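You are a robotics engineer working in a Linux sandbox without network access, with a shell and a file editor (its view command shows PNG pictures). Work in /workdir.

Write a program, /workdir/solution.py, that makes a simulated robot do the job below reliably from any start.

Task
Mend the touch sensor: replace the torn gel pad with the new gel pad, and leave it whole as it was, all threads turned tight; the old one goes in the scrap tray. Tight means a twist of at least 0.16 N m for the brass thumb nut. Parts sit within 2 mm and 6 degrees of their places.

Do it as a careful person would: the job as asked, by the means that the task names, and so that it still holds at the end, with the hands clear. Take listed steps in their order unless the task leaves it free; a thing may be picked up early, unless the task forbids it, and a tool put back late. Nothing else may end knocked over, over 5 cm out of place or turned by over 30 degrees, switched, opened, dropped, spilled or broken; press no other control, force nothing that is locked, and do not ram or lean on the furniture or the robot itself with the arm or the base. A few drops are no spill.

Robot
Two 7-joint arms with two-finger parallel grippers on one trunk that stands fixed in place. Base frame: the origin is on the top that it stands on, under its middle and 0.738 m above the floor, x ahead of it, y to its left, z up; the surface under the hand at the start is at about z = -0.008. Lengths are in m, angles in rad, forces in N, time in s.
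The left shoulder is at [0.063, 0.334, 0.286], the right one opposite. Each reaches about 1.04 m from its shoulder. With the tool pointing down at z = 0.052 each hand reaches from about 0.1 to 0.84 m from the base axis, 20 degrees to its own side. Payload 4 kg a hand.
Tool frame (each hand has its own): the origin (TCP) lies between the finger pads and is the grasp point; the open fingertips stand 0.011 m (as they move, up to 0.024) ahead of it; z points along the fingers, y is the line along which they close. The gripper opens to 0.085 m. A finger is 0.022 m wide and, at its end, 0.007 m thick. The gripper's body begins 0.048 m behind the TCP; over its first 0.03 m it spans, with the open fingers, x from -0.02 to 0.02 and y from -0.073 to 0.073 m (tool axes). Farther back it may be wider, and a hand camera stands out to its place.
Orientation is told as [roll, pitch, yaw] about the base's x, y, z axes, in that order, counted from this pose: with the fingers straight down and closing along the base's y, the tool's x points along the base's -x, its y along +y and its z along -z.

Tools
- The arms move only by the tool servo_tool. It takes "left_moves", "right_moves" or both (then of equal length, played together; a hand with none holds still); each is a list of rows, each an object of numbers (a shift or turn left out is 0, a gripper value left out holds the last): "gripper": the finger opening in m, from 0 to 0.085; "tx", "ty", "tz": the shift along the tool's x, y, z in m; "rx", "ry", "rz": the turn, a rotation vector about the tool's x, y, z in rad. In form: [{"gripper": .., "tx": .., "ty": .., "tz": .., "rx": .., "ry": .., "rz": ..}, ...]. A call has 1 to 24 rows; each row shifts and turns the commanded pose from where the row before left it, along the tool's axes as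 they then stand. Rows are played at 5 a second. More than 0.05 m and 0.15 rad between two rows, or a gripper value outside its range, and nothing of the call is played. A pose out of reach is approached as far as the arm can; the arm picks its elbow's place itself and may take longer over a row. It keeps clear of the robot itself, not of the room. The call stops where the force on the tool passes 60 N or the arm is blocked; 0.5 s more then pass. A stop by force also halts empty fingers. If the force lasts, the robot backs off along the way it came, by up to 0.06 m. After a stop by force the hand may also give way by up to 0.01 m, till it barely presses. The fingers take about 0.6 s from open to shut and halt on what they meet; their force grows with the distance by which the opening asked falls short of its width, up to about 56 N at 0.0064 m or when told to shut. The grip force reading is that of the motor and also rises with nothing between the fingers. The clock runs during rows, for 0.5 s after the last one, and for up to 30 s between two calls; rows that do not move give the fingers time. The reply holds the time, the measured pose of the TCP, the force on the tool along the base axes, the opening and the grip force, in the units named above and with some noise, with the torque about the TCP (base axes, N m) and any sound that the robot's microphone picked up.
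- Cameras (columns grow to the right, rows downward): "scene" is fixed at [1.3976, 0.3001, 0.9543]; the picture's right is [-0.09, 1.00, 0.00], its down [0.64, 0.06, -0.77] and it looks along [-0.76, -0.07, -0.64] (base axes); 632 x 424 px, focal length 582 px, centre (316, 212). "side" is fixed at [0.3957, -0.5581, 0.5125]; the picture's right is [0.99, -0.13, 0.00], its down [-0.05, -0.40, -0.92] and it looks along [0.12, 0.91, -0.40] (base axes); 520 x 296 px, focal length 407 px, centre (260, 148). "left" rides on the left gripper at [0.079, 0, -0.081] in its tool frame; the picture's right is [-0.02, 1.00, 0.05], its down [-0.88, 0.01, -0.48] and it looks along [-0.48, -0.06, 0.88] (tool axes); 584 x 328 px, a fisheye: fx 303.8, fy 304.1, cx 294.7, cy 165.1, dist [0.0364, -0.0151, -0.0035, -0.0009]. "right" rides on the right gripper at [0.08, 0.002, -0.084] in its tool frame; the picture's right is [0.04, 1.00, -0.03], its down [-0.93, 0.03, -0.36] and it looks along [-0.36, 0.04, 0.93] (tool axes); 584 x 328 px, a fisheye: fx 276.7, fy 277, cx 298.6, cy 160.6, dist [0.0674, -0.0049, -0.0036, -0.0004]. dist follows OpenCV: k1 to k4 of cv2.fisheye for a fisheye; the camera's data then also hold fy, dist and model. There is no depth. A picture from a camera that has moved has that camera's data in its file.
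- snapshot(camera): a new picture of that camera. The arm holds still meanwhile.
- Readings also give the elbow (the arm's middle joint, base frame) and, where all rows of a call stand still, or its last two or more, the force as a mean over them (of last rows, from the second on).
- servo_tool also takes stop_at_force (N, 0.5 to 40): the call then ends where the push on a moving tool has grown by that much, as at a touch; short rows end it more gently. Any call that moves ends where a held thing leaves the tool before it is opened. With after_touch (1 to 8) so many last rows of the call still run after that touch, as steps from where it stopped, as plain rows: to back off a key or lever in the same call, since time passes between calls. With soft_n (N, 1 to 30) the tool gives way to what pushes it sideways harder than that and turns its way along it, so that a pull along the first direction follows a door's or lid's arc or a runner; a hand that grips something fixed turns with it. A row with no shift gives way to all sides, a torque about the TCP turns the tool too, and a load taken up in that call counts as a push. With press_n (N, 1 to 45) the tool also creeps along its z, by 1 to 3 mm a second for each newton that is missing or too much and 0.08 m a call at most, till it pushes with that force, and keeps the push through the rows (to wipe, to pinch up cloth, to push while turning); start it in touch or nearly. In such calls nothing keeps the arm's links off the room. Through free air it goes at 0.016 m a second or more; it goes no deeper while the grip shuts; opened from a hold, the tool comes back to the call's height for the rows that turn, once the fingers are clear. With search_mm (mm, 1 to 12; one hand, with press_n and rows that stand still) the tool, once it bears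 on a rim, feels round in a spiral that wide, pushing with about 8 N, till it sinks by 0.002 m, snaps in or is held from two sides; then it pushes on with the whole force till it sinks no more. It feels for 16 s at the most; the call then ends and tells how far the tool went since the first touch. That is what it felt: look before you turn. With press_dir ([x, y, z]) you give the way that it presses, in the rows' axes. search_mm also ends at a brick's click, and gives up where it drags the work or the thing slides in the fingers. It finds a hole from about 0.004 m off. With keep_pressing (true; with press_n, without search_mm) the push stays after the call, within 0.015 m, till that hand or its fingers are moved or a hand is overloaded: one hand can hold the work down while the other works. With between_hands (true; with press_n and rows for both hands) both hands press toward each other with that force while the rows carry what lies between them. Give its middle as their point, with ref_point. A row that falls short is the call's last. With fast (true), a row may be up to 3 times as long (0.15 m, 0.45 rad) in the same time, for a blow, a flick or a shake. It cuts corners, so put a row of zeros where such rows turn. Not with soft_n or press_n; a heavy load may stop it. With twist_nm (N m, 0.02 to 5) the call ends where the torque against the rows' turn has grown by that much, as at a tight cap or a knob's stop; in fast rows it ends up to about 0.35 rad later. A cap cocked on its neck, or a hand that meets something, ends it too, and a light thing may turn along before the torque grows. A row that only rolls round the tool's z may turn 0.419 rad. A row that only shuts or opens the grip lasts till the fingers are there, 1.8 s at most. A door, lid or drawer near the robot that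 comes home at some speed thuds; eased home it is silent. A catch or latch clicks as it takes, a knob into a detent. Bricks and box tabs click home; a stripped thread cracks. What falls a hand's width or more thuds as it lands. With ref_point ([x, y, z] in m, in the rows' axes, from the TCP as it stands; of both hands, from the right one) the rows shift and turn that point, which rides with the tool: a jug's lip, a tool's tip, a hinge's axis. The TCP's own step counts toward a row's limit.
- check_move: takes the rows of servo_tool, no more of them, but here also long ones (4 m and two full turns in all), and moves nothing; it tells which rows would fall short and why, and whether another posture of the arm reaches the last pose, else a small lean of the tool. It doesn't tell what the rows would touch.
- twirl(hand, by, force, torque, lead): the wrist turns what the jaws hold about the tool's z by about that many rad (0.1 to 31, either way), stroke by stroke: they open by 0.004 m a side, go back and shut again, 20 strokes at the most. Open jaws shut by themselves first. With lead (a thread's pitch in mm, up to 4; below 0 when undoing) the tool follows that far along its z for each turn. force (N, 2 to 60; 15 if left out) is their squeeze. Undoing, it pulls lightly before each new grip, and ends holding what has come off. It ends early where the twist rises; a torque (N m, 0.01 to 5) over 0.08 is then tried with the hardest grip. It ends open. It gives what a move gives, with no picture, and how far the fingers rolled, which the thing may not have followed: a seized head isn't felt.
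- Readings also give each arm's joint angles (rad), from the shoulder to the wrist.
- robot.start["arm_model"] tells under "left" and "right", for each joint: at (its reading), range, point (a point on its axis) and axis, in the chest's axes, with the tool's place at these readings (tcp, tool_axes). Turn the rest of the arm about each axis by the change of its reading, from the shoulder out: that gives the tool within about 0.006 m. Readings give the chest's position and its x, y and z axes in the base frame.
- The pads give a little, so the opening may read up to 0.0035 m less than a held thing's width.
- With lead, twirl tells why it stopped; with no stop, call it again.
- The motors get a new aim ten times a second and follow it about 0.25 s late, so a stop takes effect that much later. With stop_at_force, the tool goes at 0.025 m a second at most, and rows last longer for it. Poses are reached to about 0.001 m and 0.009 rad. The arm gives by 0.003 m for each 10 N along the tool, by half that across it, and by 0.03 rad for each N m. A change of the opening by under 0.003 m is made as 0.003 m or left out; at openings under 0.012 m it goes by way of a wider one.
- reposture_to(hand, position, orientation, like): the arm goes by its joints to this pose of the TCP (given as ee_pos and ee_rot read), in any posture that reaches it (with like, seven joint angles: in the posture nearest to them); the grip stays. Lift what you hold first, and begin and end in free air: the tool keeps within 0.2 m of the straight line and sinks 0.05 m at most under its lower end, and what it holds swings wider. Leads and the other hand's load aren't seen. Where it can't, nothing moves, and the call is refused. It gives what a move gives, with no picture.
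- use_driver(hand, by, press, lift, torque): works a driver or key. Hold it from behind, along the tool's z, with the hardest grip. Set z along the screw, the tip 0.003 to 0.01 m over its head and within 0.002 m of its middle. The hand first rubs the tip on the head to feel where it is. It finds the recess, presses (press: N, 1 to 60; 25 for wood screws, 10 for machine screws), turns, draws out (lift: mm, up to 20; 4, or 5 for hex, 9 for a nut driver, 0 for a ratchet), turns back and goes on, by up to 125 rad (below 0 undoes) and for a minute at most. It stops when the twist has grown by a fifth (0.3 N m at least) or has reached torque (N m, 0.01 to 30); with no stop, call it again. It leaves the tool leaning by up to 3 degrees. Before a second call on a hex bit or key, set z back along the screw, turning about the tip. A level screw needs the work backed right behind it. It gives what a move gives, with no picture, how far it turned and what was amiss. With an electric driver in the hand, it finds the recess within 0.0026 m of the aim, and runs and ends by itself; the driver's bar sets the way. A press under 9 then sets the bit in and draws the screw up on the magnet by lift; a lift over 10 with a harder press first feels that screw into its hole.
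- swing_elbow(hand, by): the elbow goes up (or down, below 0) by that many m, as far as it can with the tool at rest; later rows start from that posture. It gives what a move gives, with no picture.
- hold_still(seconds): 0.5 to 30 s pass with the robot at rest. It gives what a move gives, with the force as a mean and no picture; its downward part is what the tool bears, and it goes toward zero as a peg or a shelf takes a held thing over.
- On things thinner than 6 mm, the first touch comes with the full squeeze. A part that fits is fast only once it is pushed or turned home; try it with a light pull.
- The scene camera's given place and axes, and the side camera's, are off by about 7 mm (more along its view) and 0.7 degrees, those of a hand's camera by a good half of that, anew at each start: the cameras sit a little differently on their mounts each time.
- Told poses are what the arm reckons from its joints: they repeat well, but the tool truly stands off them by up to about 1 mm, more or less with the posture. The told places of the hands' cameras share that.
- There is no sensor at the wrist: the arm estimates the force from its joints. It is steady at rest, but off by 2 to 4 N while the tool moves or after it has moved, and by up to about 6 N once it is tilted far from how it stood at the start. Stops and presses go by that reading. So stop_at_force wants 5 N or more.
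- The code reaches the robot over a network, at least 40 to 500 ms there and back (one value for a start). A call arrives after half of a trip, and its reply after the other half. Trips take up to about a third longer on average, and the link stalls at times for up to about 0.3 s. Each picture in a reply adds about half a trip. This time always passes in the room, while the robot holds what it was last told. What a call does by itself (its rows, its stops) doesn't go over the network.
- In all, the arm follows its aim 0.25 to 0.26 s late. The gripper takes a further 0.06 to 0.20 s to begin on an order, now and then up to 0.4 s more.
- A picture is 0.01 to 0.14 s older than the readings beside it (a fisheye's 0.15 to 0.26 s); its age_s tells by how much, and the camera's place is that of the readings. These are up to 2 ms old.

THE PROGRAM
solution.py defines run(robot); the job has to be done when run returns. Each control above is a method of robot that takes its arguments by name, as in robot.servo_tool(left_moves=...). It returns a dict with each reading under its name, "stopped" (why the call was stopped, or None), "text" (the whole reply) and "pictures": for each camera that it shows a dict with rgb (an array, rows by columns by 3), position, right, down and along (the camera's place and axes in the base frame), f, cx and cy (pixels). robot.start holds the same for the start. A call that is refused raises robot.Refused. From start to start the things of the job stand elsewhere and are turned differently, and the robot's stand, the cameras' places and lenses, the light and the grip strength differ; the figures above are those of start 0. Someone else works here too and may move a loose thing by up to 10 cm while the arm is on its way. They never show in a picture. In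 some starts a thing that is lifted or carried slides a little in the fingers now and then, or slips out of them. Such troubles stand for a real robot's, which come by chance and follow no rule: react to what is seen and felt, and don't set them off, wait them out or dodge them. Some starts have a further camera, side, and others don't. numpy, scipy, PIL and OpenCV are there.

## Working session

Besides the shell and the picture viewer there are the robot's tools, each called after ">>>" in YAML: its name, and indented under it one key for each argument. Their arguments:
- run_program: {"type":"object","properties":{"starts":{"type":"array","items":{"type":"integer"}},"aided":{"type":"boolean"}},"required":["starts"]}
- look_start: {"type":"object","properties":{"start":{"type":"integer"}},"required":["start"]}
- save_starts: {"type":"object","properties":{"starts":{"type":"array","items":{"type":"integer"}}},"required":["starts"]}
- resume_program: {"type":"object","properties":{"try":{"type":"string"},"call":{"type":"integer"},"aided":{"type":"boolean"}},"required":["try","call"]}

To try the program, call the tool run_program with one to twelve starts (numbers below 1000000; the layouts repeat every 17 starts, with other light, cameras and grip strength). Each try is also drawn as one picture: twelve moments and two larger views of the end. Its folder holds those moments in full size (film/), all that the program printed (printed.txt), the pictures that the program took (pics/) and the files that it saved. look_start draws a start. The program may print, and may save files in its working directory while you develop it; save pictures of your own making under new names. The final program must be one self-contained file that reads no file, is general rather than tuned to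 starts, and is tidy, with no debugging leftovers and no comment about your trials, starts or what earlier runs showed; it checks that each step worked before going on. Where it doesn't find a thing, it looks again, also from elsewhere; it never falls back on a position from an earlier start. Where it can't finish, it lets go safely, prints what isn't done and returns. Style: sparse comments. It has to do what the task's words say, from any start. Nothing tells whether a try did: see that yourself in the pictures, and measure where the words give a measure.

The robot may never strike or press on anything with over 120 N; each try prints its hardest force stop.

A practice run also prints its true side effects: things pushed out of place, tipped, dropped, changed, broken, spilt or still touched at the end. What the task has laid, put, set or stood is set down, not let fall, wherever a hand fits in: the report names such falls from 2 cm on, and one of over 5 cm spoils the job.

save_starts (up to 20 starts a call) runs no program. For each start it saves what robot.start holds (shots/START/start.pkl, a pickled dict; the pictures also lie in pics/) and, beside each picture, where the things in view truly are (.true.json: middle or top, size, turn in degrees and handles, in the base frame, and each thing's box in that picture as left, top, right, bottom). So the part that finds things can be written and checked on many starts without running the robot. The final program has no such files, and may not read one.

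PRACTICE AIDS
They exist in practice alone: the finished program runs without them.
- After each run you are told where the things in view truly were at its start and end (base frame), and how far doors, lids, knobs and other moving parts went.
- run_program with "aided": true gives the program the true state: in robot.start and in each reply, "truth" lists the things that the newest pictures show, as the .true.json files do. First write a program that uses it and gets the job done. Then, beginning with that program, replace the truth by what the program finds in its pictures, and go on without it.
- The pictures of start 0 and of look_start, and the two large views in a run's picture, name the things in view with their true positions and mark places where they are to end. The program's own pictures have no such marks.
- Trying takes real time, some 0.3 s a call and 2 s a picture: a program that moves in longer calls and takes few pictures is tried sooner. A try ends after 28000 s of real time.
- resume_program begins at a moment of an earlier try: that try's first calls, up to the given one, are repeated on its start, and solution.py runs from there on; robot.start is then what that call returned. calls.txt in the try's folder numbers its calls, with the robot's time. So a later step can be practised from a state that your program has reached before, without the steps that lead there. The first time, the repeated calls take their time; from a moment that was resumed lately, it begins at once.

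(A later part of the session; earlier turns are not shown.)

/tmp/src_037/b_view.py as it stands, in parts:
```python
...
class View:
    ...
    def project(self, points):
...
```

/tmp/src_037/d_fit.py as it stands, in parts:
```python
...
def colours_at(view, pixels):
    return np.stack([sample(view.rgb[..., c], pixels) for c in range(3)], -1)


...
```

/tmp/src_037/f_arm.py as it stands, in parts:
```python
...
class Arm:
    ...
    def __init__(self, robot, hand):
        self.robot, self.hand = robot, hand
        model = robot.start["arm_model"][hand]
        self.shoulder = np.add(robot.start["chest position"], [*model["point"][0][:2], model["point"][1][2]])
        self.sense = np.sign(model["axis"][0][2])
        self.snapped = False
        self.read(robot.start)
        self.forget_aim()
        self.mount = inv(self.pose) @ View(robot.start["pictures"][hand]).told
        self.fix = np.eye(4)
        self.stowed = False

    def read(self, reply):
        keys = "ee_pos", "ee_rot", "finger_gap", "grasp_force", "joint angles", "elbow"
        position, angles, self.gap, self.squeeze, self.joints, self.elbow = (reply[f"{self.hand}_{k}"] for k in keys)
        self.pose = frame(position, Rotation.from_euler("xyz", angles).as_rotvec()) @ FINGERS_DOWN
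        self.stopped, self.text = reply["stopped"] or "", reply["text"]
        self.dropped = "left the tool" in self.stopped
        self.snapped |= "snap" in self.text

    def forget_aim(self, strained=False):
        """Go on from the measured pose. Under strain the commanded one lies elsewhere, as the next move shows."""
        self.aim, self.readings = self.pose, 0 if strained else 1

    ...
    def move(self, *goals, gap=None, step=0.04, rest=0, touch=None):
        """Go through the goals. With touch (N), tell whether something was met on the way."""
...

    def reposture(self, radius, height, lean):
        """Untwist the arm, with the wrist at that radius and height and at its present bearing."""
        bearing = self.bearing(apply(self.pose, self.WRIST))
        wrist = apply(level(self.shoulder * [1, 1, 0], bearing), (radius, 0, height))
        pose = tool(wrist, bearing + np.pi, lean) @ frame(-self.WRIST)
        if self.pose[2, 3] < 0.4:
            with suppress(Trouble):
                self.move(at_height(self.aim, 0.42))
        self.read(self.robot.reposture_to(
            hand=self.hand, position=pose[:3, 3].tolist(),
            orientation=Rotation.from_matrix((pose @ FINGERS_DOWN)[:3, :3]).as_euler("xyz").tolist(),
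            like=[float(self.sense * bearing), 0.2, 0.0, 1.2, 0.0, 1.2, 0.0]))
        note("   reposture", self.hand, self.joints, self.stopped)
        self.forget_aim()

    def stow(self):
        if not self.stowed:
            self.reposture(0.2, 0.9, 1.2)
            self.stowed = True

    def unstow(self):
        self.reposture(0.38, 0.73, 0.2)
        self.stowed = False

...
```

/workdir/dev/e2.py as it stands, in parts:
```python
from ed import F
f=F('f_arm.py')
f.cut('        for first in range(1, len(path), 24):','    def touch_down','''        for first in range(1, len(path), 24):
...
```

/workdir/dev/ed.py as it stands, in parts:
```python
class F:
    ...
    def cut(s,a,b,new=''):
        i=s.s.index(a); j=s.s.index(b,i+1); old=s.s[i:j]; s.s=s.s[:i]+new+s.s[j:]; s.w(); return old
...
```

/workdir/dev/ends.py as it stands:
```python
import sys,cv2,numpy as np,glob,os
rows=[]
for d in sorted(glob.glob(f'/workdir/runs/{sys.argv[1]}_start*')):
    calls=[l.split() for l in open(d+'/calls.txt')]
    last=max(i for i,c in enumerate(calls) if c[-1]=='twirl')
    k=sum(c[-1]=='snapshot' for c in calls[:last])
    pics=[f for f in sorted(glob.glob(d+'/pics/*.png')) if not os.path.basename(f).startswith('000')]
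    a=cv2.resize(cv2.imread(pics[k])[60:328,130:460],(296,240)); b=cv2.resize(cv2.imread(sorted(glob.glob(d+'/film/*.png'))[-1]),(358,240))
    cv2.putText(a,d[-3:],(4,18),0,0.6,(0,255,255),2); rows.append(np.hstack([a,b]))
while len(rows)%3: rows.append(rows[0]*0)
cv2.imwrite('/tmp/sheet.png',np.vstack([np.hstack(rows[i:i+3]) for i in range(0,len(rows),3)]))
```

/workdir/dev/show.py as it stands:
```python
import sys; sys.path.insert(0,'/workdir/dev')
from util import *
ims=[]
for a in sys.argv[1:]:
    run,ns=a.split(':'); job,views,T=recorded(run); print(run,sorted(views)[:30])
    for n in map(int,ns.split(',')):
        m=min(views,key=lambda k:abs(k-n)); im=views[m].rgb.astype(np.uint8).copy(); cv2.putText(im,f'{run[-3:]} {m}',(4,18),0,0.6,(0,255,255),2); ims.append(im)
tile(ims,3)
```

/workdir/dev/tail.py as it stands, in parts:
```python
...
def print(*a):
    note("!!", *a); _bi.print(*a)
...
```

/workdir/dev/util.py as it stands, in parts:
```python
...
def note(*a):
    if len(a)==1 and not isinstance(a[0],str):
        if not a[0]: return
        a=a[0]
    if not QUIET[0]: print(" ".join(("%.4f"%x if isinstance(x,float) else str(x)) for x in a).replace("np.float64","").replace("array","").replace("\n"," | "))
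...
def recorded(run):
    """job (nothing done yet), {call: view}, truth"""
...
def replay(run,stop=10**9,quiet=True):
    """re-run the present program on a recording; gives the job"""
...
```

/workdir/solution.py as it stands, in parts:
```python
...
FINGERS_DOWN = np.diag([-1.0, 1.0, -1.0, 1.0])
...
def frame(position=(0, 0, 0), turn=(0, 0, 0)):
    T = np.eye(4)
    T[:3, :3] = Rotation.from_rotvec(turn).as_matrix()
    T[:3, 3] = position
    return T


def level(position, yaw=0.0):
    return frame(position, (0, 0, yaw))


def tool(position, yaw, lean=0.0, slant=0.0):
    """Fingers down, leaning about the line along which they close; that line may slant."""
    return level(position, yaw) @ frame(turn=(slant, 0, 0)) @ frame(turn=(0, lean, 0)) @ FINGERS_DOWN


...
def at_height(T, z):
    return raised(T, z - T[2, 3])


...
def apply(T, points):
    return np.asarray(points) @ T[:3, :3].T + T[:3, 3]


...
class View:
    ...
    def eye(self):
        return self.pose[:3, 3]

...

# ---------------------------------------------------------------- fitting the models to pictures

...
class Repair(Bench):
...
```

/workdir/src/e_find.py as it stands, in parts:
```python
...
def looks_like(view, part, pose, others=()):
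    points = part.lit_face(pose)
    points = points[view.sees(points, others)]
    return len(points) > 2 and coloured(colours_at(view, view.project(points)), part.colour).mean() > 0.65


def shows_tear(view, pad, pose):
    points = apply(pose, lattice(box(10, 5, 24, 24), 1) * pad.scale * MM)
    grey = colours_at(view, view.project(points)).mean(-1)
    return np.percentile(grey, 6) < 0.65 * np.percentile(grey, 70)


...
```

```bash
cd /workdir && cat runs/037_start808080/calls.txt; ls runs/037_start808080/pics; head -12 runs/037_start206/calls.txt
```

```text
1 0.9 s servo_tool
2 8.8 s reposture_to
3 10.4 s servo_tool
4 18.7 s reposture_to
5 18.9 s check_move
6 22.0 s servo_tool
7 25.7 s servo_tool
8 25.9 s snapshot
9 26.3 s check_move
10 29.7 s servo_tool
11 32.4 s swing_elbow
12 34.1 s servo_tool
13 34.3 s snapshot
14 35.6 s servo_tool
15 44.0 s reposture_to
000_left.json
000_left.png
000_right.json
000_right.png
000_scene.json
000_scene.png
000_side.json
000_side.png
011_right.json
011_right.png
017_right.json
017_right.png
1 1.3 s servo_tool
2 9.5 s reposture_to
3 10.8 s servo_tool
4 18.9 s reposture_to
5 19.1 s check_move
6 21.6 s servo_tool
7 23.8 s servo_tool
8 24.0 s snapshot
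9 24.3 s check_move
10 27.6 s servo_tool
11 29.1 s servo_tool
12 29.3 s snapshot
```

View /workdir/runs/037_start808080/film.png

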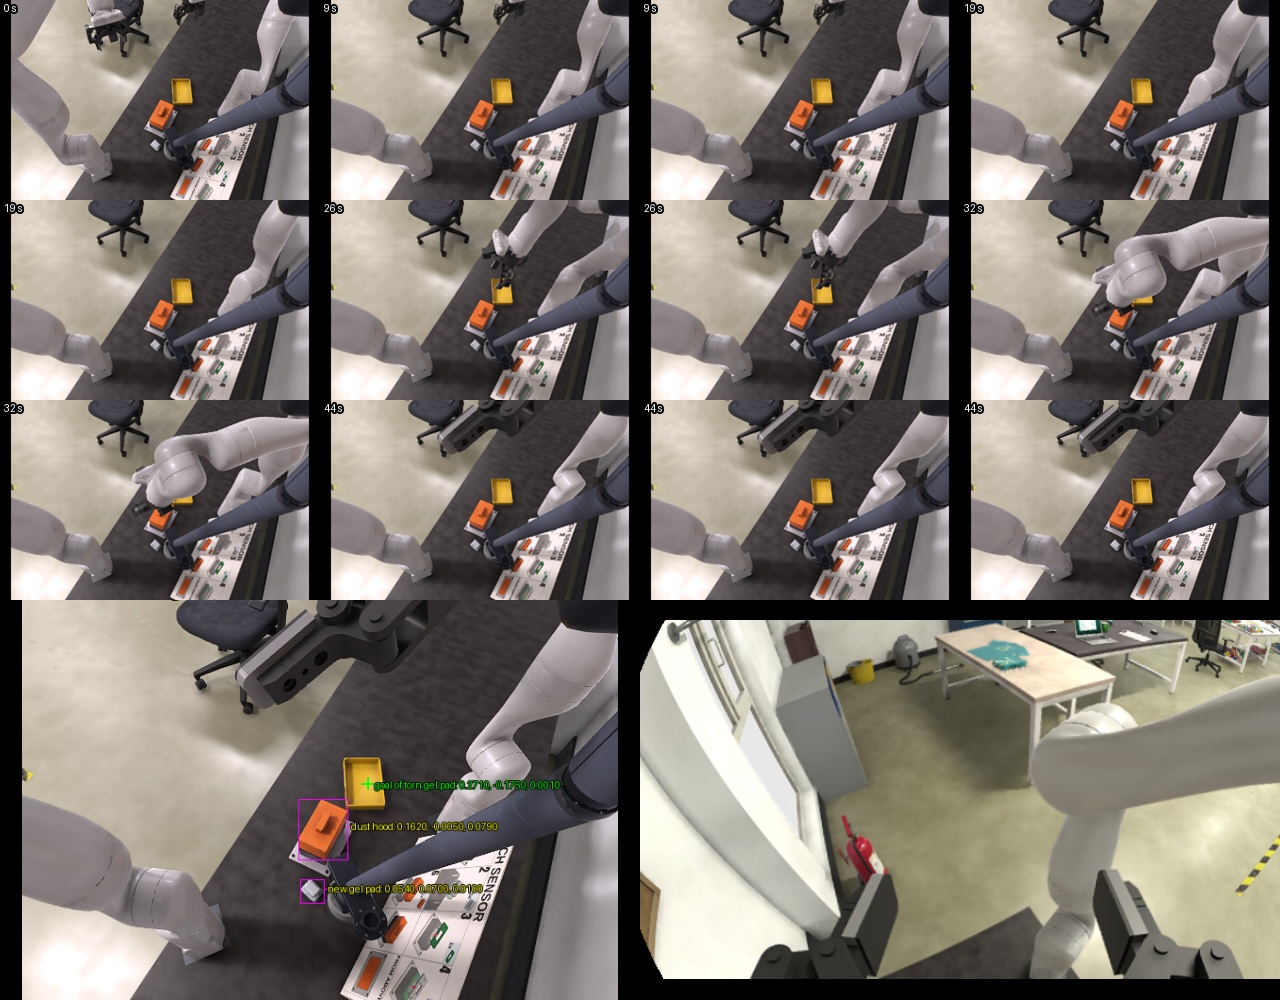

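>>> save_starts:
  starts: [808080,206]

```text
shots/808080: start.pkl, pics/000_scene.true.json, pics/000_right.true.json, pics/000_left.true.json, pics/000_side.true.json
shots/206: start.pkl, pics/000_scene.true.json, pics/000_right.true.json, pics/000_left.true.json, pics/000_side.true.json
```

```bash
cd /workdir && cat dev/build.py | head -70; cat > /tmp/x1.py <<'EOF'
def run(robot):
    import pickle
    st = pickle.load(open('/workdir/shots/808080/start.pkl', 'rb'))
    now = robot.start
    class R:
        start = {**st, **{k: v for k, v in now.items() if k != 'pictures'}}
        Refused = robot.Refused
        def __getattr__(s, n): return getattr(robot, n)
    print(now['text'])
    job = Repair(R()); arm = job.arms[1]
    b0 = arm.bearing(apply(arm.pose, arm.WRIST)); print(b0, arm.shoulder, job.arms[0].shoulder, apply(arm.pose, arm.WRIST))
    for share in (1, 0.9, 0.8, 0.7, 0.6, 0.4):
        bearing = b0 * share
        wrist = apply(level(arm.shoulder * [1, 1, 0], bearing), (0.38, 0, 0.73))
        pose = tool(wrist, bearing + np.pi, 0.2) @ frame(-arm.WRIST)
        try:
            r = robot.reposture_to(hand='right', position=pose[:3, 3].tolist(), orientation=Rotation.from_matrix((pose @ FINGERS_DOWN)[:3, :3]).as_euler("xyz").tolist(), like=[float(arm.sense * bearing), 0.2, 0.0, 1.2, 0.0, 1.2, 0.0])
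            print(share, r['text']); break
        except robot.Refused as e: print(share, wrist, e)
EOF
cp /tmp/final_037.py solution.py; cat /tmp/x1.py >> solution.py
```

```text
import glob,sys,re
s=''.join(open(f).read() for f in sorted(glob.glob('/workdir/src/*.py')))
if 'final' in sys.argv:
    s=''.join(l for l in s.splitlines(True) if not l.lstrip().startswith('note('))
else:
    s+=open('/workdir/dev/tail.py').read()
    for f in sys.argv[1:]: s+=open(f).read()
compile(s,'solution.py','exec')
open('/workdir/solution.py','w').write(s); print(len(s.splitlines()),'lines')
```

>>> resume_program:
  try: "037_start808080"
  call: 14

```text
start 808080: the program ran to its end; ended at 44 s after 5 calls; force stops 0; side effects: none; picture: runs/039_start808080/film.png
truly, at the start (base frame, m): new gel pad middle [0.054, 0.07, 0.01], turned -155.0 degrees; dust hood middle [0.162, -0.005, 0.079], turned 130.0 degrees; scrap tray top [0.271, -0.175, 0.001], turned 157.0 degrees; scrap tray middle [0.271, -0.175, 0.011], turned 157.0 degrees
truly, at the end (base frame, m): new gel pad middle [0.054, 0.07, 0.01], turned -155.0 degrees; dust hood middle [0.162, -0.005, 0.079], turned 130.0 degrees; scrap tray top [0.271, -0.175, 0.001], turned 157.0 degrees
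t: 35.6
left_ee_pos: [0.4557, 0.042, 0.7877]
left_ee_rot: [-0.005, 1.201, 2.508]
left_contact_force: [0.0, -4.3, 0.9]
left_moment: [0.32, 0.07, 0.61]
left_finger_gap: 0.0853
left_grasp_force: 0.0
left_joint angles: [0.513, -0.106, -0.084, 1.005, -0.037, 1.042, 0.024]
left_elbow: [0.023, 0.357, 0.704]
right_ee_pos: [0.0879, 0.0688, 0.4205]
right_ee_rot: [-0.007, 0.346, -2.967]
right_contact_force: [0.7, -0.2, 1.2]
right_moment: [-0.09, 0.0, 0.02]
right_finger_gap: 0.0853
right_grasp_force: 0.0
right_joint angles: [-0.838, -0.232, -2.349, 1.347, 0.173, 1.548, -1.353]
right_elbow: [-0.0199, -0.2659, 0.694]
right joints allow a turn about the tool's z of: [2.269, -4.538]
chest position: [0.0001, -0.0, 0.2858]
chest axes: [[1.0, 0.0, 0.0], [0.0, 1.0, 0.0], [0.0, 0.0, 1.0]]
1.7673650072707752 [ 0.0601 -0.33    0.2858] [0.0601 0.33   0.2858] [-0.01525488  0.04840118  0.71212126]
1 [-0.01411599  0.04268215  0.73      ] it found no way there; nothing moved
0.9 [0.05256427 0.04992527 0.73      ] it found no way there; nothing moved
0.8 [0.1194793  0.04533199 0.73      ] it found no way there; nothing moved
0.7 [0.18454439 0.02904539 0.73      ] it found no way there; nothing moved
0.6 t: 44.3
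left_ee_pos: [0.4557, 0.042, 0.7877]
left_ee_rot: [-0.005, 1.201, 2.508]
left_contact_force: [0.0, -4.2, 0.9]
left_moment: [0.32, 0.07, 0.6]
left_finger_gap: 0.0853
left_grasp_force: 0.1
left_joint angles: [0.513, -0.106, -0.084, 1.005, -0.037, 1.04, 0.023]
left_elbow: [0.023, 0.357, 0.704]
right_ee_pos: [0.2761, 0.056, 0.426]
right_ee_rot: [-0.004, 0.199, -2.084]
right_contact_force: [1.7, -2.8, 0.9]
right_moment: [0.19, 0.3, 0.07]
right_finger_gap: 0.0853
right_grasp_force: 0.2
right_joint angles: [1.019, 0.164, -0.045, 1.316, 0.005, 1.463, -0.005]
right_elbow: [0.1, -0.2741, 0.701]
chest position: [0.0001, -0.0, 0.2858]
chest axes: [[1.0, 0.0, 0.0], [0.0, 1.0, 0.0], [0.0, 0.0, 1.0]]
```

```bash
cd /workdir && python3 - <<'EOF'
import sys; sys.path.insert(0,'dev')
from ed import F
f=F('f_arm.py')
f.cut('    def reposture(self','    def unstow(self','''    def reposture(self, radius, height, lean):
        """Untwist the arm, with the wrist at that radius and height; tells whether there was a way."""
        if self.pose[2, 3] < 0.4:
            with suppress(Trouble):
                self.move(at_height(self.aim, 0.42))
        present = self.bearing(apply(self.pose, self.WRIST))
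        for bearing in (*np.linspace(present, self.home, 4), self.home + 0.25, self.home - 0.25):
            wrist = apply(level(self.shoulder * [1, 1, 0], bearing), (radius, 0, height))
            pose = tool(wrist, bearing + np.pi, lean) @ frame(-self.WRIST)
            with suppress(self.robot.Refused):
                self.read(self.robot.reposture_to(
                    hand=self.hand, position=pose[:3, 3].tolist(),
                    orientation=Rotation.from_matrix((pose @ FINGERS_DOWN)[:3, :3]).as_euler("xyz").tolist(),
                    like=[float(self.sense * bearing), 0.2, 0.0, 1.2, 0.0, 1.2, 0.0]))
                note("   reposture", self.hand, self.joints, self.stopped)
                self.forget_aim()
                return True
        return False

    def stow(self):
        self.stowed = self.stowed or self.reposture(0.2, 0.9, 1.2)

''')
f.r('''        self.fix = np.eye(4)
        self.stowed = False
''','''        self.fix = np.eye(4)
        self.home, self.stowed = self.bearing(apply(self.pose, self.WRIST)), False
''')
EOF
cd dev && python3 - <<'EOF'
from util import *
for s in [*range(17),206,808080]:
    st=pickle.load(open(f'/workdir/shots/{s}/start.pkl','rb'))
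    class R: start=st
    j=Repair(R); print(s,[round(a.home,2) for a in j.arms],[np.round(a.shoulder,2) for a in j.arms],[np.round(a.pose[:3,3],2) for a in j.arms])
EOF
cd .. && python3 dev/build.py final && python3 dev/lint.py; awk 'length>120' solution.py | head; cp solution.py /tmp/final_040.py; rm -rf /tmp/src_040; cp -r src /tmp/src_040; python3 dev/ends.py 037 2>&1 | tail -1; python3 dev/build.py; python3 -c "
for s in [808080,1022,2038,3056,4063,5017,6033,7016,8009,9027,10044,11014]: print(s,s%17,end='; ')"
```

```text
0 [np.float64(0.27), np.float64(0.78)] [array([0.06, 0.33, 0.29]), array([ 0.06, -0.33,  0.29])] [array([0.45, 0.44, 0.37]), array([ 0.38, -0.02,  0.34])]
1 [np.float64(0.62), np.float64(0.85)] [array([0.06, 0.33, 0.29]), array([ 0.06, -0.33,  0.29])] [array([0.37, 0.56, 0.33]), array([0.38, 0.03, 0.37])]
2 [np.float64(-0.46), np.float64(0.37)] [array([0.06, 0.33, 0.29]), array([ 0.06, -0.33,  0.29])] [array([0.44, 0.14, 0.35]), array([ 0.42, -0.19,  0.37])]
3 [np.float64(0.36), np.float64(0.8)] [array([0.06, 0.33, 0.29]), array([ 0.06, -0.33,  0.29])] [array([0.43, 0.47, 0.38]), array([ 0.38, -0.  ,  0.33])]
4 [np.float64(0.44), np.float64(0.91)] [array([0.06, 0.33, 0.29]), array([ 0.06, -0.33,  0.29])] [array([0.4 , 0.49, 0.31]), array([0.37, 0.07, 0.33])]
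5 [np.float64(0.55), np.float64(0.82)] [array([0.06, 0.33, 0.29]), array([ 0.06, -0.33,  0.29])] [array([0.47, 0.58, 0.32]), array([0.38, 0.01, 0.33])]
6 [np.float64(0.29), np.float64(0.76)] [array([0.06, 0.33, 0.29]), array([ 0.06, -0.33,  0.29])] [array([0.44, 0.44, 0.3 ]), array([ 0.38, -0.03,  0.31])]
7 [np.float64(0.58), np.float64(0.89)] [array([0.06, 0.33, 0.29]), array([ 0.06, -0.33,  0.29])] [array([0.44, 0.57, 0.29]), array([0.37, 0.05, 0.27])]
8 [np.float64(0.34), np.float64(0.89)] [array([0.06, 0.33, 0.29]), array([ 0.06, -0.33,  0.29])] [array([0.43, 0.46, 0.38]), array([0.37, 0.06, 0.33])]
9 [np.float64(0.53), np.float64(0.9)] [array([0.06, 0.33, 0.29]), array([ 0.06, -0.33,  0.29])] [array([0.43, 0.55, 0.34]), array([0.37, 0.06, 0.3 ])]
10 [np.float64(0.51), np.float64(0.81)] [array([0.06, 0.33, 0.29]), array([ 0.06, -0.33,  0.29])] [array([0.37, 0.5 , 0.32]), array([0.38, 0.  , 0.33])]
11 [np.float64(-0.77), np.float64(-0.4)] [array([0.06, 0.33, 0.29]), array([ 0.06, -0.33,  0.29])] [array([ 0.46, -0.06,  0.37]), array([ 0.37, -0.46,  0.35])]
12 [np.float64(0.36), np.float64(0.81)] [array([0.06, 0.33, 0.29]), array([ 0.06, -0.33,  0.29])] [array([0.47, 0.48, 0.37]), array([0.38, 0.  , 0.32])]
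13 [np.float64(0.68), np.float64(0.91)] [array([0.06, 0.33, 0.29]), array([ 0.06, -0.33,  0.29])] [array([0.41, 0.61, 0.32]), array([0.37, 0.07, 0.37])]
14 [np.float64(-0.01), np.float64(0.8)] [array([0.06, 0.33, 0.29]), array([ 0.06, -0.33,  0.29])] [array([0.32, 0.33, 0.39]), array([ 0.38, -0.01,  0.32])]
15 [np.float64(0.18), np.float64(0.76)] [array([0.06, 0.33, 0.29]), array([ 0.06, -0.33,  0.29])] [array([0.38, 0.39, 0.34]), array([ 0.38, -0.03,  0.29])]
16 [np.float64(0.04), np.float64(0.82)] [array([0.06, 0.33, 0.29]), array([ 0.06, -0.33,  0.29])] [array([0.42, 0.35, 0.36]), array([0.38, 0.01, 0.39])]
206 [np.float64(-0.45), np.float64(0.07)] [array([0.06, 0.33, 0.29]), array([ 0.06, -0.33,  0.29])] [array([0.43, 0.15, 0.3 ]), array([ 0.45, -0.3 ,  0.32])]
808080 [np.float64(-0.63), np.float64(0.14)] [array([0.06, 0.33, 0.29]), array([ 0.06, -0.33,  0.29])] [array([0.36, 0.11, 0.39]), array([ 0.47, -0.27,  0.29])]
1745 lines
unused run
ValueError: max() iterable argument is empty
1807 lines
808080 2; 1022 2; 2038 15; 3056 13; 4063 0; 5017 2; 6033 15; 7016 12; 8009 2; 9027 0; 10044 14; 11014 15; 
```

>>> run_program:
  starts: [808080,1022,2038,3056,4063,5017,6033,7015,8009,9030,10044,11015]

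```text
start 808080: the program ran to its end; ended at 1480 s after 434 calls; force stops 0; side effects: none; picture: runs/040_start808080/film.png
truly, at the start (base frame, m): new gel pad middle [0.054, 0.07, 0.01], turned -155.0 degrees; dust hood middle [0.162, -0.005, 0.079], turned 130.0 degrees; scrap tray top [0.271, -0.175, 0.001], turned 157.0 degrees; scrap tray middle [0.271, -0.175, 0.011], turned 157.0 degrees
truly, at the end (base frame, m): new gel pad middle [0.162, -0.005, 0.063], turned -50.0 degrees; dust hood middle [0.162, -0.005, 0.079], turned 130.0 degrees; torn gel pad middle [0.271, -0.175, 0.014], turned 37.0 degrees; scrap tray top [0.271, -0.175, 0.001], turned 157.0 degrees
new gel pad: it lies badly in the fingers
new gel pad: stopped in row 3 (right hand): the held thing left the tool; the commanded pose is now the measured one
The sensor is mended, and the torn pad is in the scrap tray.
wall 1461

start 1022: the program ran to its end; ended at 1396 s after 364 calls; force stops 0; side effects: none; picture: runs/040_start1022/film.png
truly, at the start (base frame, m): new gel pad middle [0.054, 0.07, 0.01], turned -155.0 degrees; dust hood middle [0.162, -0.005, 0.079], turned 130.0 degrees; scrap tray top [0.271, -0.175, 0.001], turned 157.0 degrees; scrap tray middle [0.271, -0.175, 0.011], turned 157.0 degrees
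truly, at the end (base frame, m): dust hood middle [0.162, -0.005, 0.079], turned 130.0 degrees; torn gel pad middle [0.27, -0.175, 0.014], turned 127.0 degrees; scrap tray top [0.271, -0.175, 0.001], turned 157.0 degrees
The sensor is mended, and the torn pad is in the scrap tray.
wall 1338

start 2038: the program ran to its end; ended at 1540 s after 444 calls; force stops 0; side effects: none; picture: runs/040_start2038/film.png
truly, at the start (base frame, m): new gel pad middle [0.107, 0.212, 0.004], turned -75.0 degrees; dust hood middle [0.144, 0.065, 0.077], turned 96.0 degrees; scrap tray top [0.216, -0.158, -0.005], turned 95.0 degrees; scrap tray middle [0.216, -0.158, 0.006], turned 95.0 degrees
truly, at the end (base frame, m): new gel pad middle [0.144, 0.065, 0.06], turned -84.0 degrees; dust hood middle [0.144, 0.065, 0.077], turned 96.0 degrees; torn gel pad middle [0.214, -0.158, 0.008], turned 35.0 degrees; scrap tray top [0.216, -0.158, -0.005], turned 95.0 degrees
new gel pad: its place is out of reach
light ring: it is not seen where it should be
The sensor is mended, and the torn pad is in the scrap tray.
wall 1566

start 3056: the program ran to its end; ended at 723 s after 173 calls; force stops 0; side effects: none; picture: runs/040_start3056/film.png
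truly, at the start (base frame, m): new gel pad middle [0.71, 0.489, 0.009], turned 81.0 degrees; dust hood middle [0.609, 0.386, 0.083], turned 45.0 degrees; scrap tray top [0.54, 0.197, 0.0], turned 37.0 degrees; leaflet middle [0.328, 0.507, 0.139], turned 30.0 degrees; scrap tray middle [0.54, 0.197, 0.011], turned 37.0 degrees
truly, at the end (base frame, m): 
clamp plate: stopped in row 10 (left hand): the held thing left the tool; the commanded pose is now the measured one
Stopped: the clamp plate cannot be grasped where it lies. Not done: take off the clamp plate; take off the light ring; put the torn gel pad in the scrap tray; fit the new gel pad; fit the light ring; fit the clamp plate; fit the second thumb nut; fit the first thumb nut; fit the dust hood.
wall 729

start 4063: the program ran to its end; ended at 1123 s after 360 calls; force stops 0; side effects: none; picture: runs/040_start4063/film.png
truly, at the start (base frame, m): new gel pad middle [0.598, 0.289, 0.004], turned -59.0 degrees; dust hood middle [0.498, 0.207, 0.074], turned 40.0 degrees; scrap tray top [0.275, 0.183, -0.004], turned 34.0 degrees; leaflet middle [0.444, 0.464, 0.121], turned 38.0 degrees; scrap tray middle [0.275, 0.183, 0.007], turned 34.0 degrees
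truly, at the end (base frame, m): new gel pad middle [0.598, 0.289, 0.004], turned -59.0 degrees; light ring middle [0.574, 0.116, -0.003], turned 41.0 degrees; clamp plate middle [0.333, 0.041, -0.004], turned -50.0 degrees; brass thumb nut middle [0.392, 0.13, 0.0], turned -35.0 degrees; brass thumb nut middle [0.423, 0.071, 0.0], turned -35.0 degrees; dust hood middle [0.213, -0.005, 0.026], turned -50.0 degrees; torn gel pad middle [0.648, 0.206, 0.004], turned -95.0 degrees; scrap tray top [0.275, 0.183, -0.004], turned 34.0 degrees
torn gel pad: it is not seen where it should be
torn gel pad: it is not seen where it should be
torn gel pad: it is not seen where it should be
Stopped: the torn gel pad cannot be grasped where it lies. Not done: put the torn gel pad in the scrap tray; fit the new gel pad; fit the light ring; fit the clamp plate; fit the second thumb nut; fit the first thumb nut; fit the dust hood.
wall 1202

start 5017: the program ran to its end; ended at 1311 s after 373 calls; force stops 0; side effects: none; picture: runs/040_start5017/film.png
truly, at the start (base frame, m): new gel pad middle [0.054, 0.07, 0.01], turned -155.0 degrees; dust hood middle [0.162, -0.005, 0.079], turned 130.0 degrees; scrap tray top [0.271, -0.175, 0.001], turned 157.0 degrees; scrap tray middle [0.271, -0.175, 0.011], turned 157.0 degrees
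truly, at the end (base frame, m): dust hood middle [0.162, -0.005, 0.079], turned 130.0 degrees; torn gel pad middle [0.271, -0.175, 0.014], turned 98.0 degrees; scrap tray top [0.271, -0.175, 0.001], turned 157.0 degrees
The sensor is mended, and the torn pad is in the scrap tray.
wall 1321

start 6033: the program ran to its end; ended at 1544 s after 418 calls; force stops 0; side effects: none; picture: runs/040_start6033/film.png
truly, at the start (base frame, m): new gel pad middle [0.107, 0.212, 0.004], turned -75.0 degrees; dust hood middle [0.144, 0.065, 0.077], turned 96.0 degrees; scrap tray top [0.216, -0.158, -0.005], turned 95.0 degrees; scrap tray middle [0.216, -0.158, 0.006], turned 95.0 degrees
truly, at the end (base frame, m): new gel pad middle [0.144, 0.065, 0.06], turned -83.0 degrees; dust hood middle [0.144, 0.065, 0.077], turned 96.0 degrees; torn gel pad middle [0.216, -0.159, 0.008], turned 34.0 degrees; scrap tray top [0.216, -0.158, -0.005], turned 95.0 degrees
light ring: stopped in row 6 (right hand): the held thing left the tool; the commanded pose is now the measured one
The sensor is mended, and the torn pad is in the scrap tray.
wall 1566

start 7015: the program ran to its end; ended at 1190 s after 369 calls; force stops 0; side effects: none; picture: runs/040_start7015/film.png
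truly, at the start (base frame, m): new gel pad middle [0.274, -0.577, 0.01], turned 60.0 degrees; dust hood middle [0.336, -0.449, 0.076], turned -46.0 degrees; scrap tray top [0.196, -0.259, 0.002], turned -70.0 degrees; leaflet middle [0.546, -0.274, 0.124], turned -56.0 degrees
truly, at the end (base frame, m): new gel pad middle [0.336, -0.449, 0.061], turned -46.0 degrees; dust hood middle [0.336, -0.449, 0.076], turned -47.0 degrees; torn gel pad middle [0.196, -0.257, 0.014], turned 20.0 degrees; scrap tray top [0.196, -0.259, 0.002], turned -70.0 degrees
The sensor is mended, and the torn pad is in the scrap tray.
wall 1212

start 8009: the program ran to its end; ended at 1340 s after 363 calls; force stops 0; side effects: none; picture: runs/040_start8009/film.png
truly, at the start (base frame, m): new gel pad middle [0.054, 0.07, 0.01], turned -155.0 degrees; dust hood middle [0.162, -0.005, 0.079], turned 130.0 degrees; scrap tray top [0.271, -0.175, 0.001], turned 157.0 degrees; scrap tray middle [0.271, -0.175, 0.011], turned 157.0 degrees
truly, at the end (base frame, m): dust hood middle [0.162, -0.005, 0.079], turned 130.0 degrees; torn gel pad middle [0.271, -0.175, 0.014], turned 127.0 degrees; scrap tray top [0.271, -0.175, 0.001], turned 157.0 degrees
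The sensor is mended, and the torn pad is in the scrap tray.
wall 1342

start 9030: the program ran to its end; ended at 1192 s after 363 calls; force stops 0; side effects: none; picture: runs/040_start9030/film.png
truly, at the start (base frame, m): new gel pad middle [0.745, 0.341, 0.003], turned 66.0 degrees; dust hood middle [0.59, 0.299, 0.068], turned 41.0 degrees; scrap tray top [0.405, 0.148, -0.004], turned 48.0 degrees; leaflet middle [0.419, 0.45, 0.131], turned 41.0 degrees; scrap tray middle [0.405, 0.148, 0.007], turned 48.0 degrees
truly, at the end (base frame, m): new gel pad middle [0.59, 0.299, 0.053], turned 41.0 degrees; dust hood middle [0.59, 0.299, 0.068], turned 41.0 degrees; torn gel pad middle [0.404, 0.148, 0.008], turned -42.0 degrees; scrap tray top [0.405, 0.148, -0.004], turned 48.0 degrees
The sensor is mended, and the torn pad is in the scrap tray.
wall 1190

start 10044: the program ran to its end; ended at 1466 s after 375 calls; force stops 0; side effects: none; picture: runs/040_start10044/film.png
truly, at the start (base frame, m): new gel pad middle [0.716, 0.314, 0.009], turned -67.0 degrees; dust hood middle [0.514, 0.247, 0.078], turned 45.0 degrees; scrap tray top [0.32, 0.104, 0.0], turned 7.0 degrees; leaflet middle [0.435, 0.506, 0.122], turned 59.0 degrees; scrap tray middle [0.32, 0.104, 0.011], turned 7.0 degrees
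truly, at the end (base frame, m): new gel pad middle [0.514, 0.246, 0.061], turned 45.0 degrees; dust hood middle [0.514, 0.247, 0.078], turned 45.0 degrees; torn gel pad middle [0.32, 0.105, 0.013], turned -53.0 degrees; scrap tray top [0.32, 0.104, 0.0], turned 7.0 degrees
The sensor is mended, and the torn pad is in the scrap tray.
wall 1448

start 11015: the program ran to its end; ended at 1477 s after 378 calls; force stops 0; side effects: none; picture: runs/040_start11015/film.png
truly, at the start (base frame, m): new gel pad middle [0.666, 0.185, 0.009], turned -118.0 degrees; dust hood middle [0.615, 0.3, 0.076], turned 42.0 degrees; scrap tray top [0.473, 0.06, 0.001], turned -2.0 degrees; leaflet middle [0.403, 0.456, 0.131], turned 58.0 degrees; scrap tray middle [0.473, 0.06, 0.011], turned -2.0 degrees
truly, at the end (base frame, m): new gel pad middle [0.616, 0.3, 0.06], turned -138.0 degrees; dust hood middle [0.615, 0.3, 0.076], turned 41.0 degrees; torn gel pad middle [0.473, 0.06, 0.013], turned -32.0 degrees; scrap tray top [0.473, 0.06, 0.001], turned -2.0 degrees
The sensor is mended, and the torn pad is in the scrap tray.
wall 1415
```

```bash
cd /workdir; tail -40 runs/040_start3056/log.txt | cut -c1-230; echo ======; grep -n "" runs/040_start4063/log.txt | sed -n '/torn/,$p' | cut -c1-230 | head -150
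```

```text
[ 64  145.8]    grip 0.0172 81.4000 0.0171 [ 0.4 -0.1  0. ] twist 0.6900 0.0000 0.0000 [ 0.  0. 79.]
[ 65  150.0]    HEARD : pop
[ 65  150.0]    pull 29.4000  : [-2.3, -0.2, 0.2] | left
[ 70  162.2]    touch at 0.8000 [ 1.3 -0.4]
[ 75  167.6] inspect dust hood [0.88 0.84 0.81] [ 0.415   0.3106 -0.0045] [ 0.1 -0.3  0. ] -0.0000
[ 88  186.1] sensor [ 0.6085  0.3862 -0.0045] 45.2006 1.0719 [-0.0041  0.0008 -0.0028] [ 0.0005  0.0023 -0.0042] [0.99 0.99 0.97 1.   0.99 0.97 0.99 0.91 0.99 0.94 0.99 0.99 0.99 0.96 0.96 0.99 0.76 0.9  0.97 1.   0.43 0.91 0.97 0
[ 88  186.1] sensor [ 0.6086  0.3863 -0.0045] 45.1825 1.0719 [-0.0041  0.0008 -0.0028] [ 0.0005  0.0023 -0.0042] [0.99 0.7  0.94 0.99 0.39 0.93 0.99 0.56 0.97]
[ 88  186.1] === bring first thumb nut put_aside
[ 94  193.7] inspect first thumb nut [0.93 0.9  0.87] [0.5784 0.3559 0.0773] [0.  0.  2.5] 0.0000
[ 97  275.4]    twirl {'by': -31.0, 'lead': -1.0, 'force': 30} [0.5787 0.3557 0.1084] 0.0352  : -16.05
[ 99  345.1]    twirl {'by': -31.0, 'lead': -1.0, 'force': 30} [0.5786 0.3554 0.1081] 0.0348  : -12.56
[101  351.1]    pull 3.3000  : [-1.4, -1.4, -1.0] | lef
[102  352.6]    grip 0.0236 80.0000 0.0236 [-0.   0.4 -6.7] twist -0.0500 0.0000 0.0000 [ 0.  0. 27.]
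[103  356.6]    pull 29.9000  : [-0.1, -1.2, -1.0] | lef
[110  375.2]    touch at 1.2000 [0.4 0.3]
[111  376.7]    touch at 1.1000 [0.7 0.3]
[116  381.8] inspect first thumb nut [0.97 0.94 0.91] [ 0.6534  0.2669 -0.0045] [ 0.8 -0.4  0. ] -0.0000
[116  381.8] === bring second thumb nut put_aside
[121  386.3] inspect second thumb nut [0.95 0.92 0.89] [0.6389 0.4167 0.0749] [0.  0.  0.1] 0.0000
[124  466.9]    twirl {'by': -31.0, 'lead': -1.0, 'force': 30} [0.6393 0.4172 0.1076] 0.0352  : -15.70
[126  537.0]    twirl {'by': -31.0, 'lead': -1.0, 'force': 30} [0.6394 0.4168 0.1075] 0.0352  : -12.56
[128  542.8]    pull 0.0000  : [1.4, 0.3, -9.9] | left_
[131  634.6]    twirl {'by': -31.0, 'lead': -1.0, 'force': 30} [0.6394 0.4168 0.1104] 0.0352 it turns too hard, or the strokes slip, at about 1.20 N m : -10.33
[133  640.4]    pull 3.3000  : [-1.6, -1.3, -1.3] | lef
[134  641.8]    grip 0.0236 87.9000 0.0236 [ 0.7  0.2 -9. ] twist 0.1200 0.0000 0.0000 [ 0.  0. 27.]
[135  645.8]    pull 30.1000  : [-0.3, -1.1, -2.1] | lef
[140  657.4]    touch at 3.7000 [0.5 0.5]
[141  658.8]    touch at 3.7000 [0.8 0.5]
[146  663.8] inspect second thumb nut [0.96 0.93 0.9 ] [ 0.473   0.4012 -0.0045] [ 1.2 -0.6  0. ] -0.0000
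[146  663.8] === bring clamp plate put_aside
[151  668.7] inspect clamp plate [0.99 0.96 0.93] [0.6083 0.3864 0.0662] [-0.2  0.3  0. ] 0.1000
[154  675.2]    grip 0.0560 85.7000 0.0557 [-0.3  0.2  0.4] twist 0.6900 0.0000 0.0000 [ 0.  0. 22.]
[155  679.2]    pull 30.0000  : [-2.8, -1.3, -3.7] | lef
[157  682.8] !! clamp plate: stopped in row 10 (left hand): the held thing left the tool; the commanded pose is now the measured one
[167  697.6]    likeliest 2 clamp plate [((0.8), ([0.5047, 0.2742, 0.0004]), 0), ((0.8), ([0.5047, 0.2742, 0.0004]), 0), ((0.8), ([0.5047, 0.2742, 0.0004]), 0)]
[167  697.6]    confirm clamp plate [ 0.5047  0.2742 -0.0039] [49.2574  0.    ]
[169  714.3]    reposture left [-0.003, -0.106, -0.122, 1.005, -0.058, 1.04, 0.037] 
[170  716.5]    reposture right [0.801, 0.159, -0.035, 1.323, 0.005, 1.456, 0.002] 
[170  716.5] !! Stopped: the clamp plate cannot be grasped where it lies. Not done: take off the clamp plate; take off the light ring; put the torn gel pad in the scrap tray; fit the new gel pad; fit the light ring; fit the clamp 
[173  722.5]    reposture right [0.75, -0.108, -0.056, 1.007, -0.031, 1.042, 0.021] 
======
63:[201  783.4] === bring torn gel pad put_in_tray
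64:[207  789.1] inspect torn gel pad [1.   0.97 0.94] [0.4967 0.2061 0.045 ] [-0.3 -0.1  0. ] 0.0000
65:[207  789.1] !! torn gel pad: it is not seen where it should be
66:[217  807.9]    likeliest 2 torn gel pad []
67:[220  816.8]    likeliest 1 torn gel pad [((0.85), ([0.4989, 0.2037, 0.0551]), 41), ((0.74), ([0.3482, 0.2889, 0.0256]), 62), ((0.73), ([0.5662, 0.1984, 0.0171]), 84)]
68:[227  836.4]    likeliest 2 torn gel pad []
69:[236  856.1]    likeliest 2 torn gel pad []
70:[239  861.3]    likeliest 1 torn gel pad [((0.85), ([0.5939, 0.2865, 0.0057]), 18), ((0.76), ([0.3374, 0.2913, 0.0096]), 9), ((0.73), ([0.3469, 0.2907, 0.0144]), 15)]
71:[248  882.3]    likeliest 2 torn gel pad []
72:[256  897.0]    likeliest 2 torn gel pad []
73:[261  909.2]    likeliest 1 torn gel pad [((1.0), ([0.4968, 0.2058, 0.0645]), 1), ((0.86), ([0.4987, 0.2026, 0.0534]), 141), ((0.74), ([0.3581, 0.0163, 0.0033]), 0)]
74:[271  931.9]    likeliest 2 torn gel pad []
75:[279  951.0]    likeliest 2 torn gel pad []
76:[283  958.0]    likeliest 1 torn gel pad [((0.88), ([0.4988, 0.2037, 0.054 ]), 141), ((0.72), ([0.5131, 0.4204, 0.0033]), 0), ((0.69), ([0.3141, 0.0701, 0.0033]), 0)]
77:[291  978.2]    likeliest 2 torn gel pad [((0.86), ([0.4972, 0.2054, 0.0563]), 15)]
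78:[291  978.2]    confirm torn gel pad [0.4947 0.2072 0.0446] [39.7118 14.9057]
79:[296  995.6]    grip 0.0320 47.4000 0.0341 [ 0.7  0.2 -1.3] twist 1.3700 0.5400 -0.2500 [-9.  0. 36.]
80:[297  999.4]    pull 28.5000  : [0.6, -0.4, -0.4] | left
81:[304 1017.8]    touch at 1.9000 [1.1 0.7]
82:[305 1019.2]    touch at 1.8000 [0.8 0.6]
83:[310 1023.5] inspect torn gel pad [0.97 0.94 0.91] [ 0.6472  0.2062 -0.0087] [ 0.7 -0.2  0. ] 0.0000
84:[310 1023.5] !! torn gel pad: it is not seen where it should be
85:[321 1038.9]    likeliest 2 torn gel pad [((0.9), ([0.6473, 0.2058, 0.0035]), 4)]
86:[321 1038.9]    confirm torn gel pad [ 0.6469  0.206  -0.0087] [-94.8333   0.    ]
87:[327 1047.8] inspect torn gel pad [0.96 0.93 0.9 ] [ 0.6474  0.2063 -0.0087] [-0.4  0.4  0. ] 0.2000
88:[327 1047.8] !! torn gel pad: it is not seen where it should be
89:[336 1060.3]    likeliest 2 torn gel pad []
90:[339 1065.7]    likeliest 1 torn gel pad [((0.88), ([0.6507, 0.2058, 0.0012]), 34), ((0.88), ([0.6507, 0.2058, 0.0012]), 34), ((0.87), ([0.6507, 0.2058, 0.0012]), 34)]
91:[346 1082.5]    likeliest 2 torn gel pad []
92:[354 1100.2]    likeliest 2 torn gel pad [((0.46), ([0.5664, 0.2215, 0.0012]), 5)]
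93:[354 1100.2]    confirm torn gel pad [ 0.5656  0.2218 -0.0108] [-50.3235   4.522 ]
94:[356 1116.0]    reposture left [0.005, -0.106, -0.201, 1.004, -0.086, 1.042, 0.049] 
95:[357 1118.0]    reposture right [0.785, 0.159, -0.063, 1.323, 0.012, 1.457, -0.012] 
96:[357 1118.0] !! Stopped: the torn gel pad cannot be grasped where it lies. Not done: put the torn gel pad in the scrap tray; fit the new gel pad; fit the light ring; fit the clamp plate; fit the second thumb nut; fit the first 
97:[360 1123.4]    reposture right [0.726, -0.105, -0.08, 0.997, -0.038, 1.052, 0.021] 
```

View /workdir/runs/040_start4063/film.png

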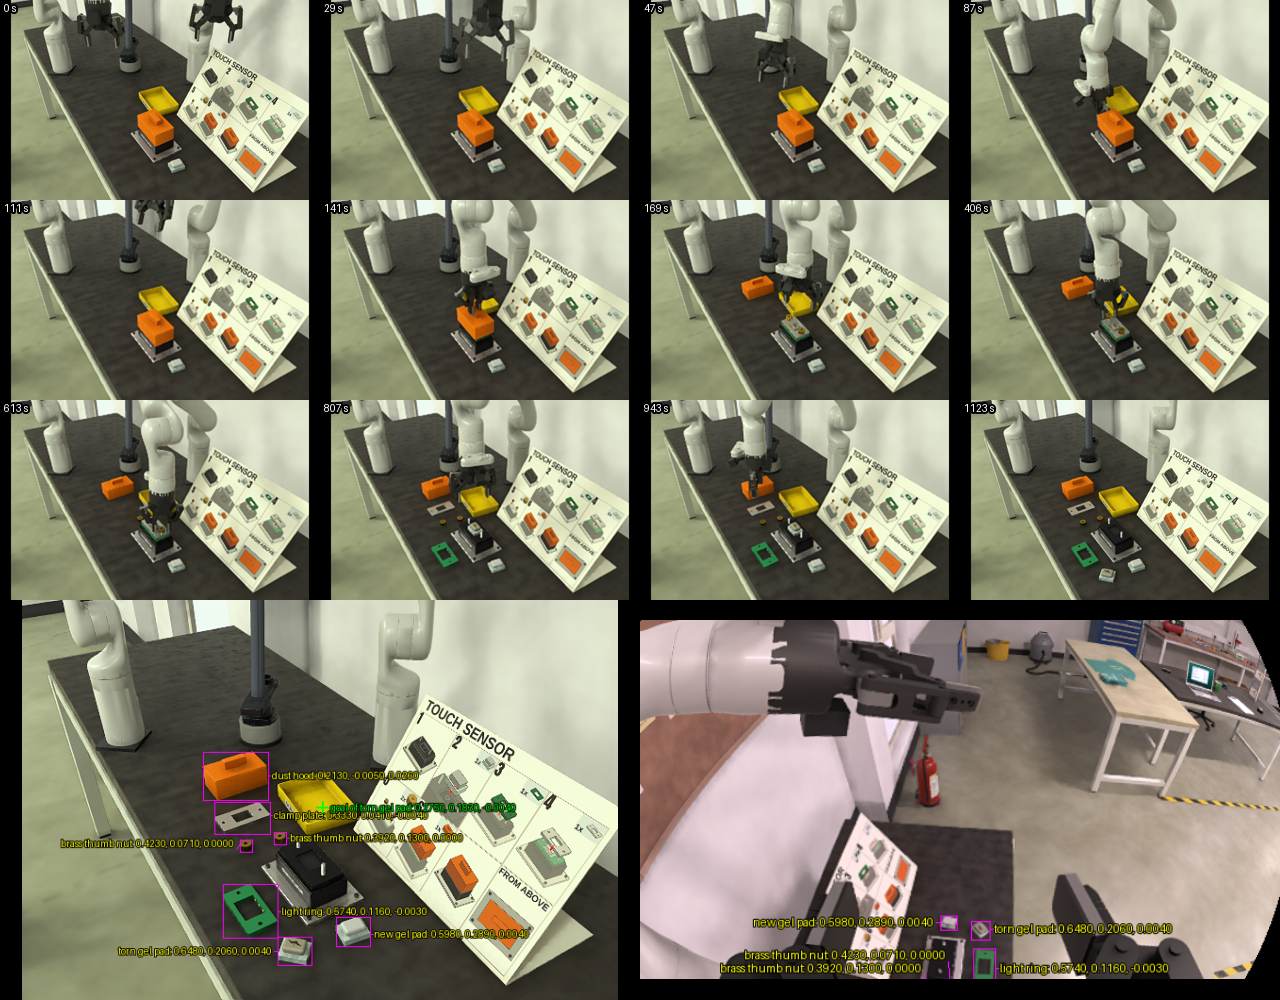

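```bash
cd /workdir && python3 dev/show.py 040_start4063:207,310,217 040_start3056:163,167,151 >/dev/null; cat > dev/t33.py <<'EOF'
from util import *
import util
job=replay('040_start4063',207)
j,views,T=recorded('040_start4063')
v=views[207]; v.fix=job.arm.fix
for part in (job.torn,job.new):
    c=colours_at(v,v.project(apply(part.pose,part.face))); print(np.round(cv2.cvtColor(np.float32(c)[None]/255,cv2.COLOR_RGB2HSV)[0],2), shows_tear(v,part,part.pose), looks_like(v,part,part.pose))
EOF
cd dev && python3 t33.py
```

```text
torn gel pad: it is not seen where it should be
replay ended 208 servo_tool
[[30.13  0.33  0.7 ]
 [29.69  0.33  0.64]
 [32.05  0.33  0.69]
 [32.43  0.35  0.63]
 [31.05  0.32  0.72]
 [33.5   0.35  0.68]
 [30.77  0.35  0.71]
 [32.06  0.34  0.67]
 [29.43  0.33  0.72]
 [30.9   0.34  0.66]
 [31.54  0.33  0.71]
 [32.12  0.33  0.67]] True False
[[25.34  0.37  0.28]
 [26.33  0.33  0.29]
 [29.72  0.27  0.54]
 [25.65  0.25  0.53]
 [21.5   0.32  0.3 ]
 [21.72  0.31  0.39]
 [26.12  0.23  0.52]
 [29.4   0.25  0.58]
 [26.6   0.32  0.37]
 [24.22  0.32  0.32]
 [26.19  0.32  0.35]
 [32.74  0.26  0.5 ]] True False
```

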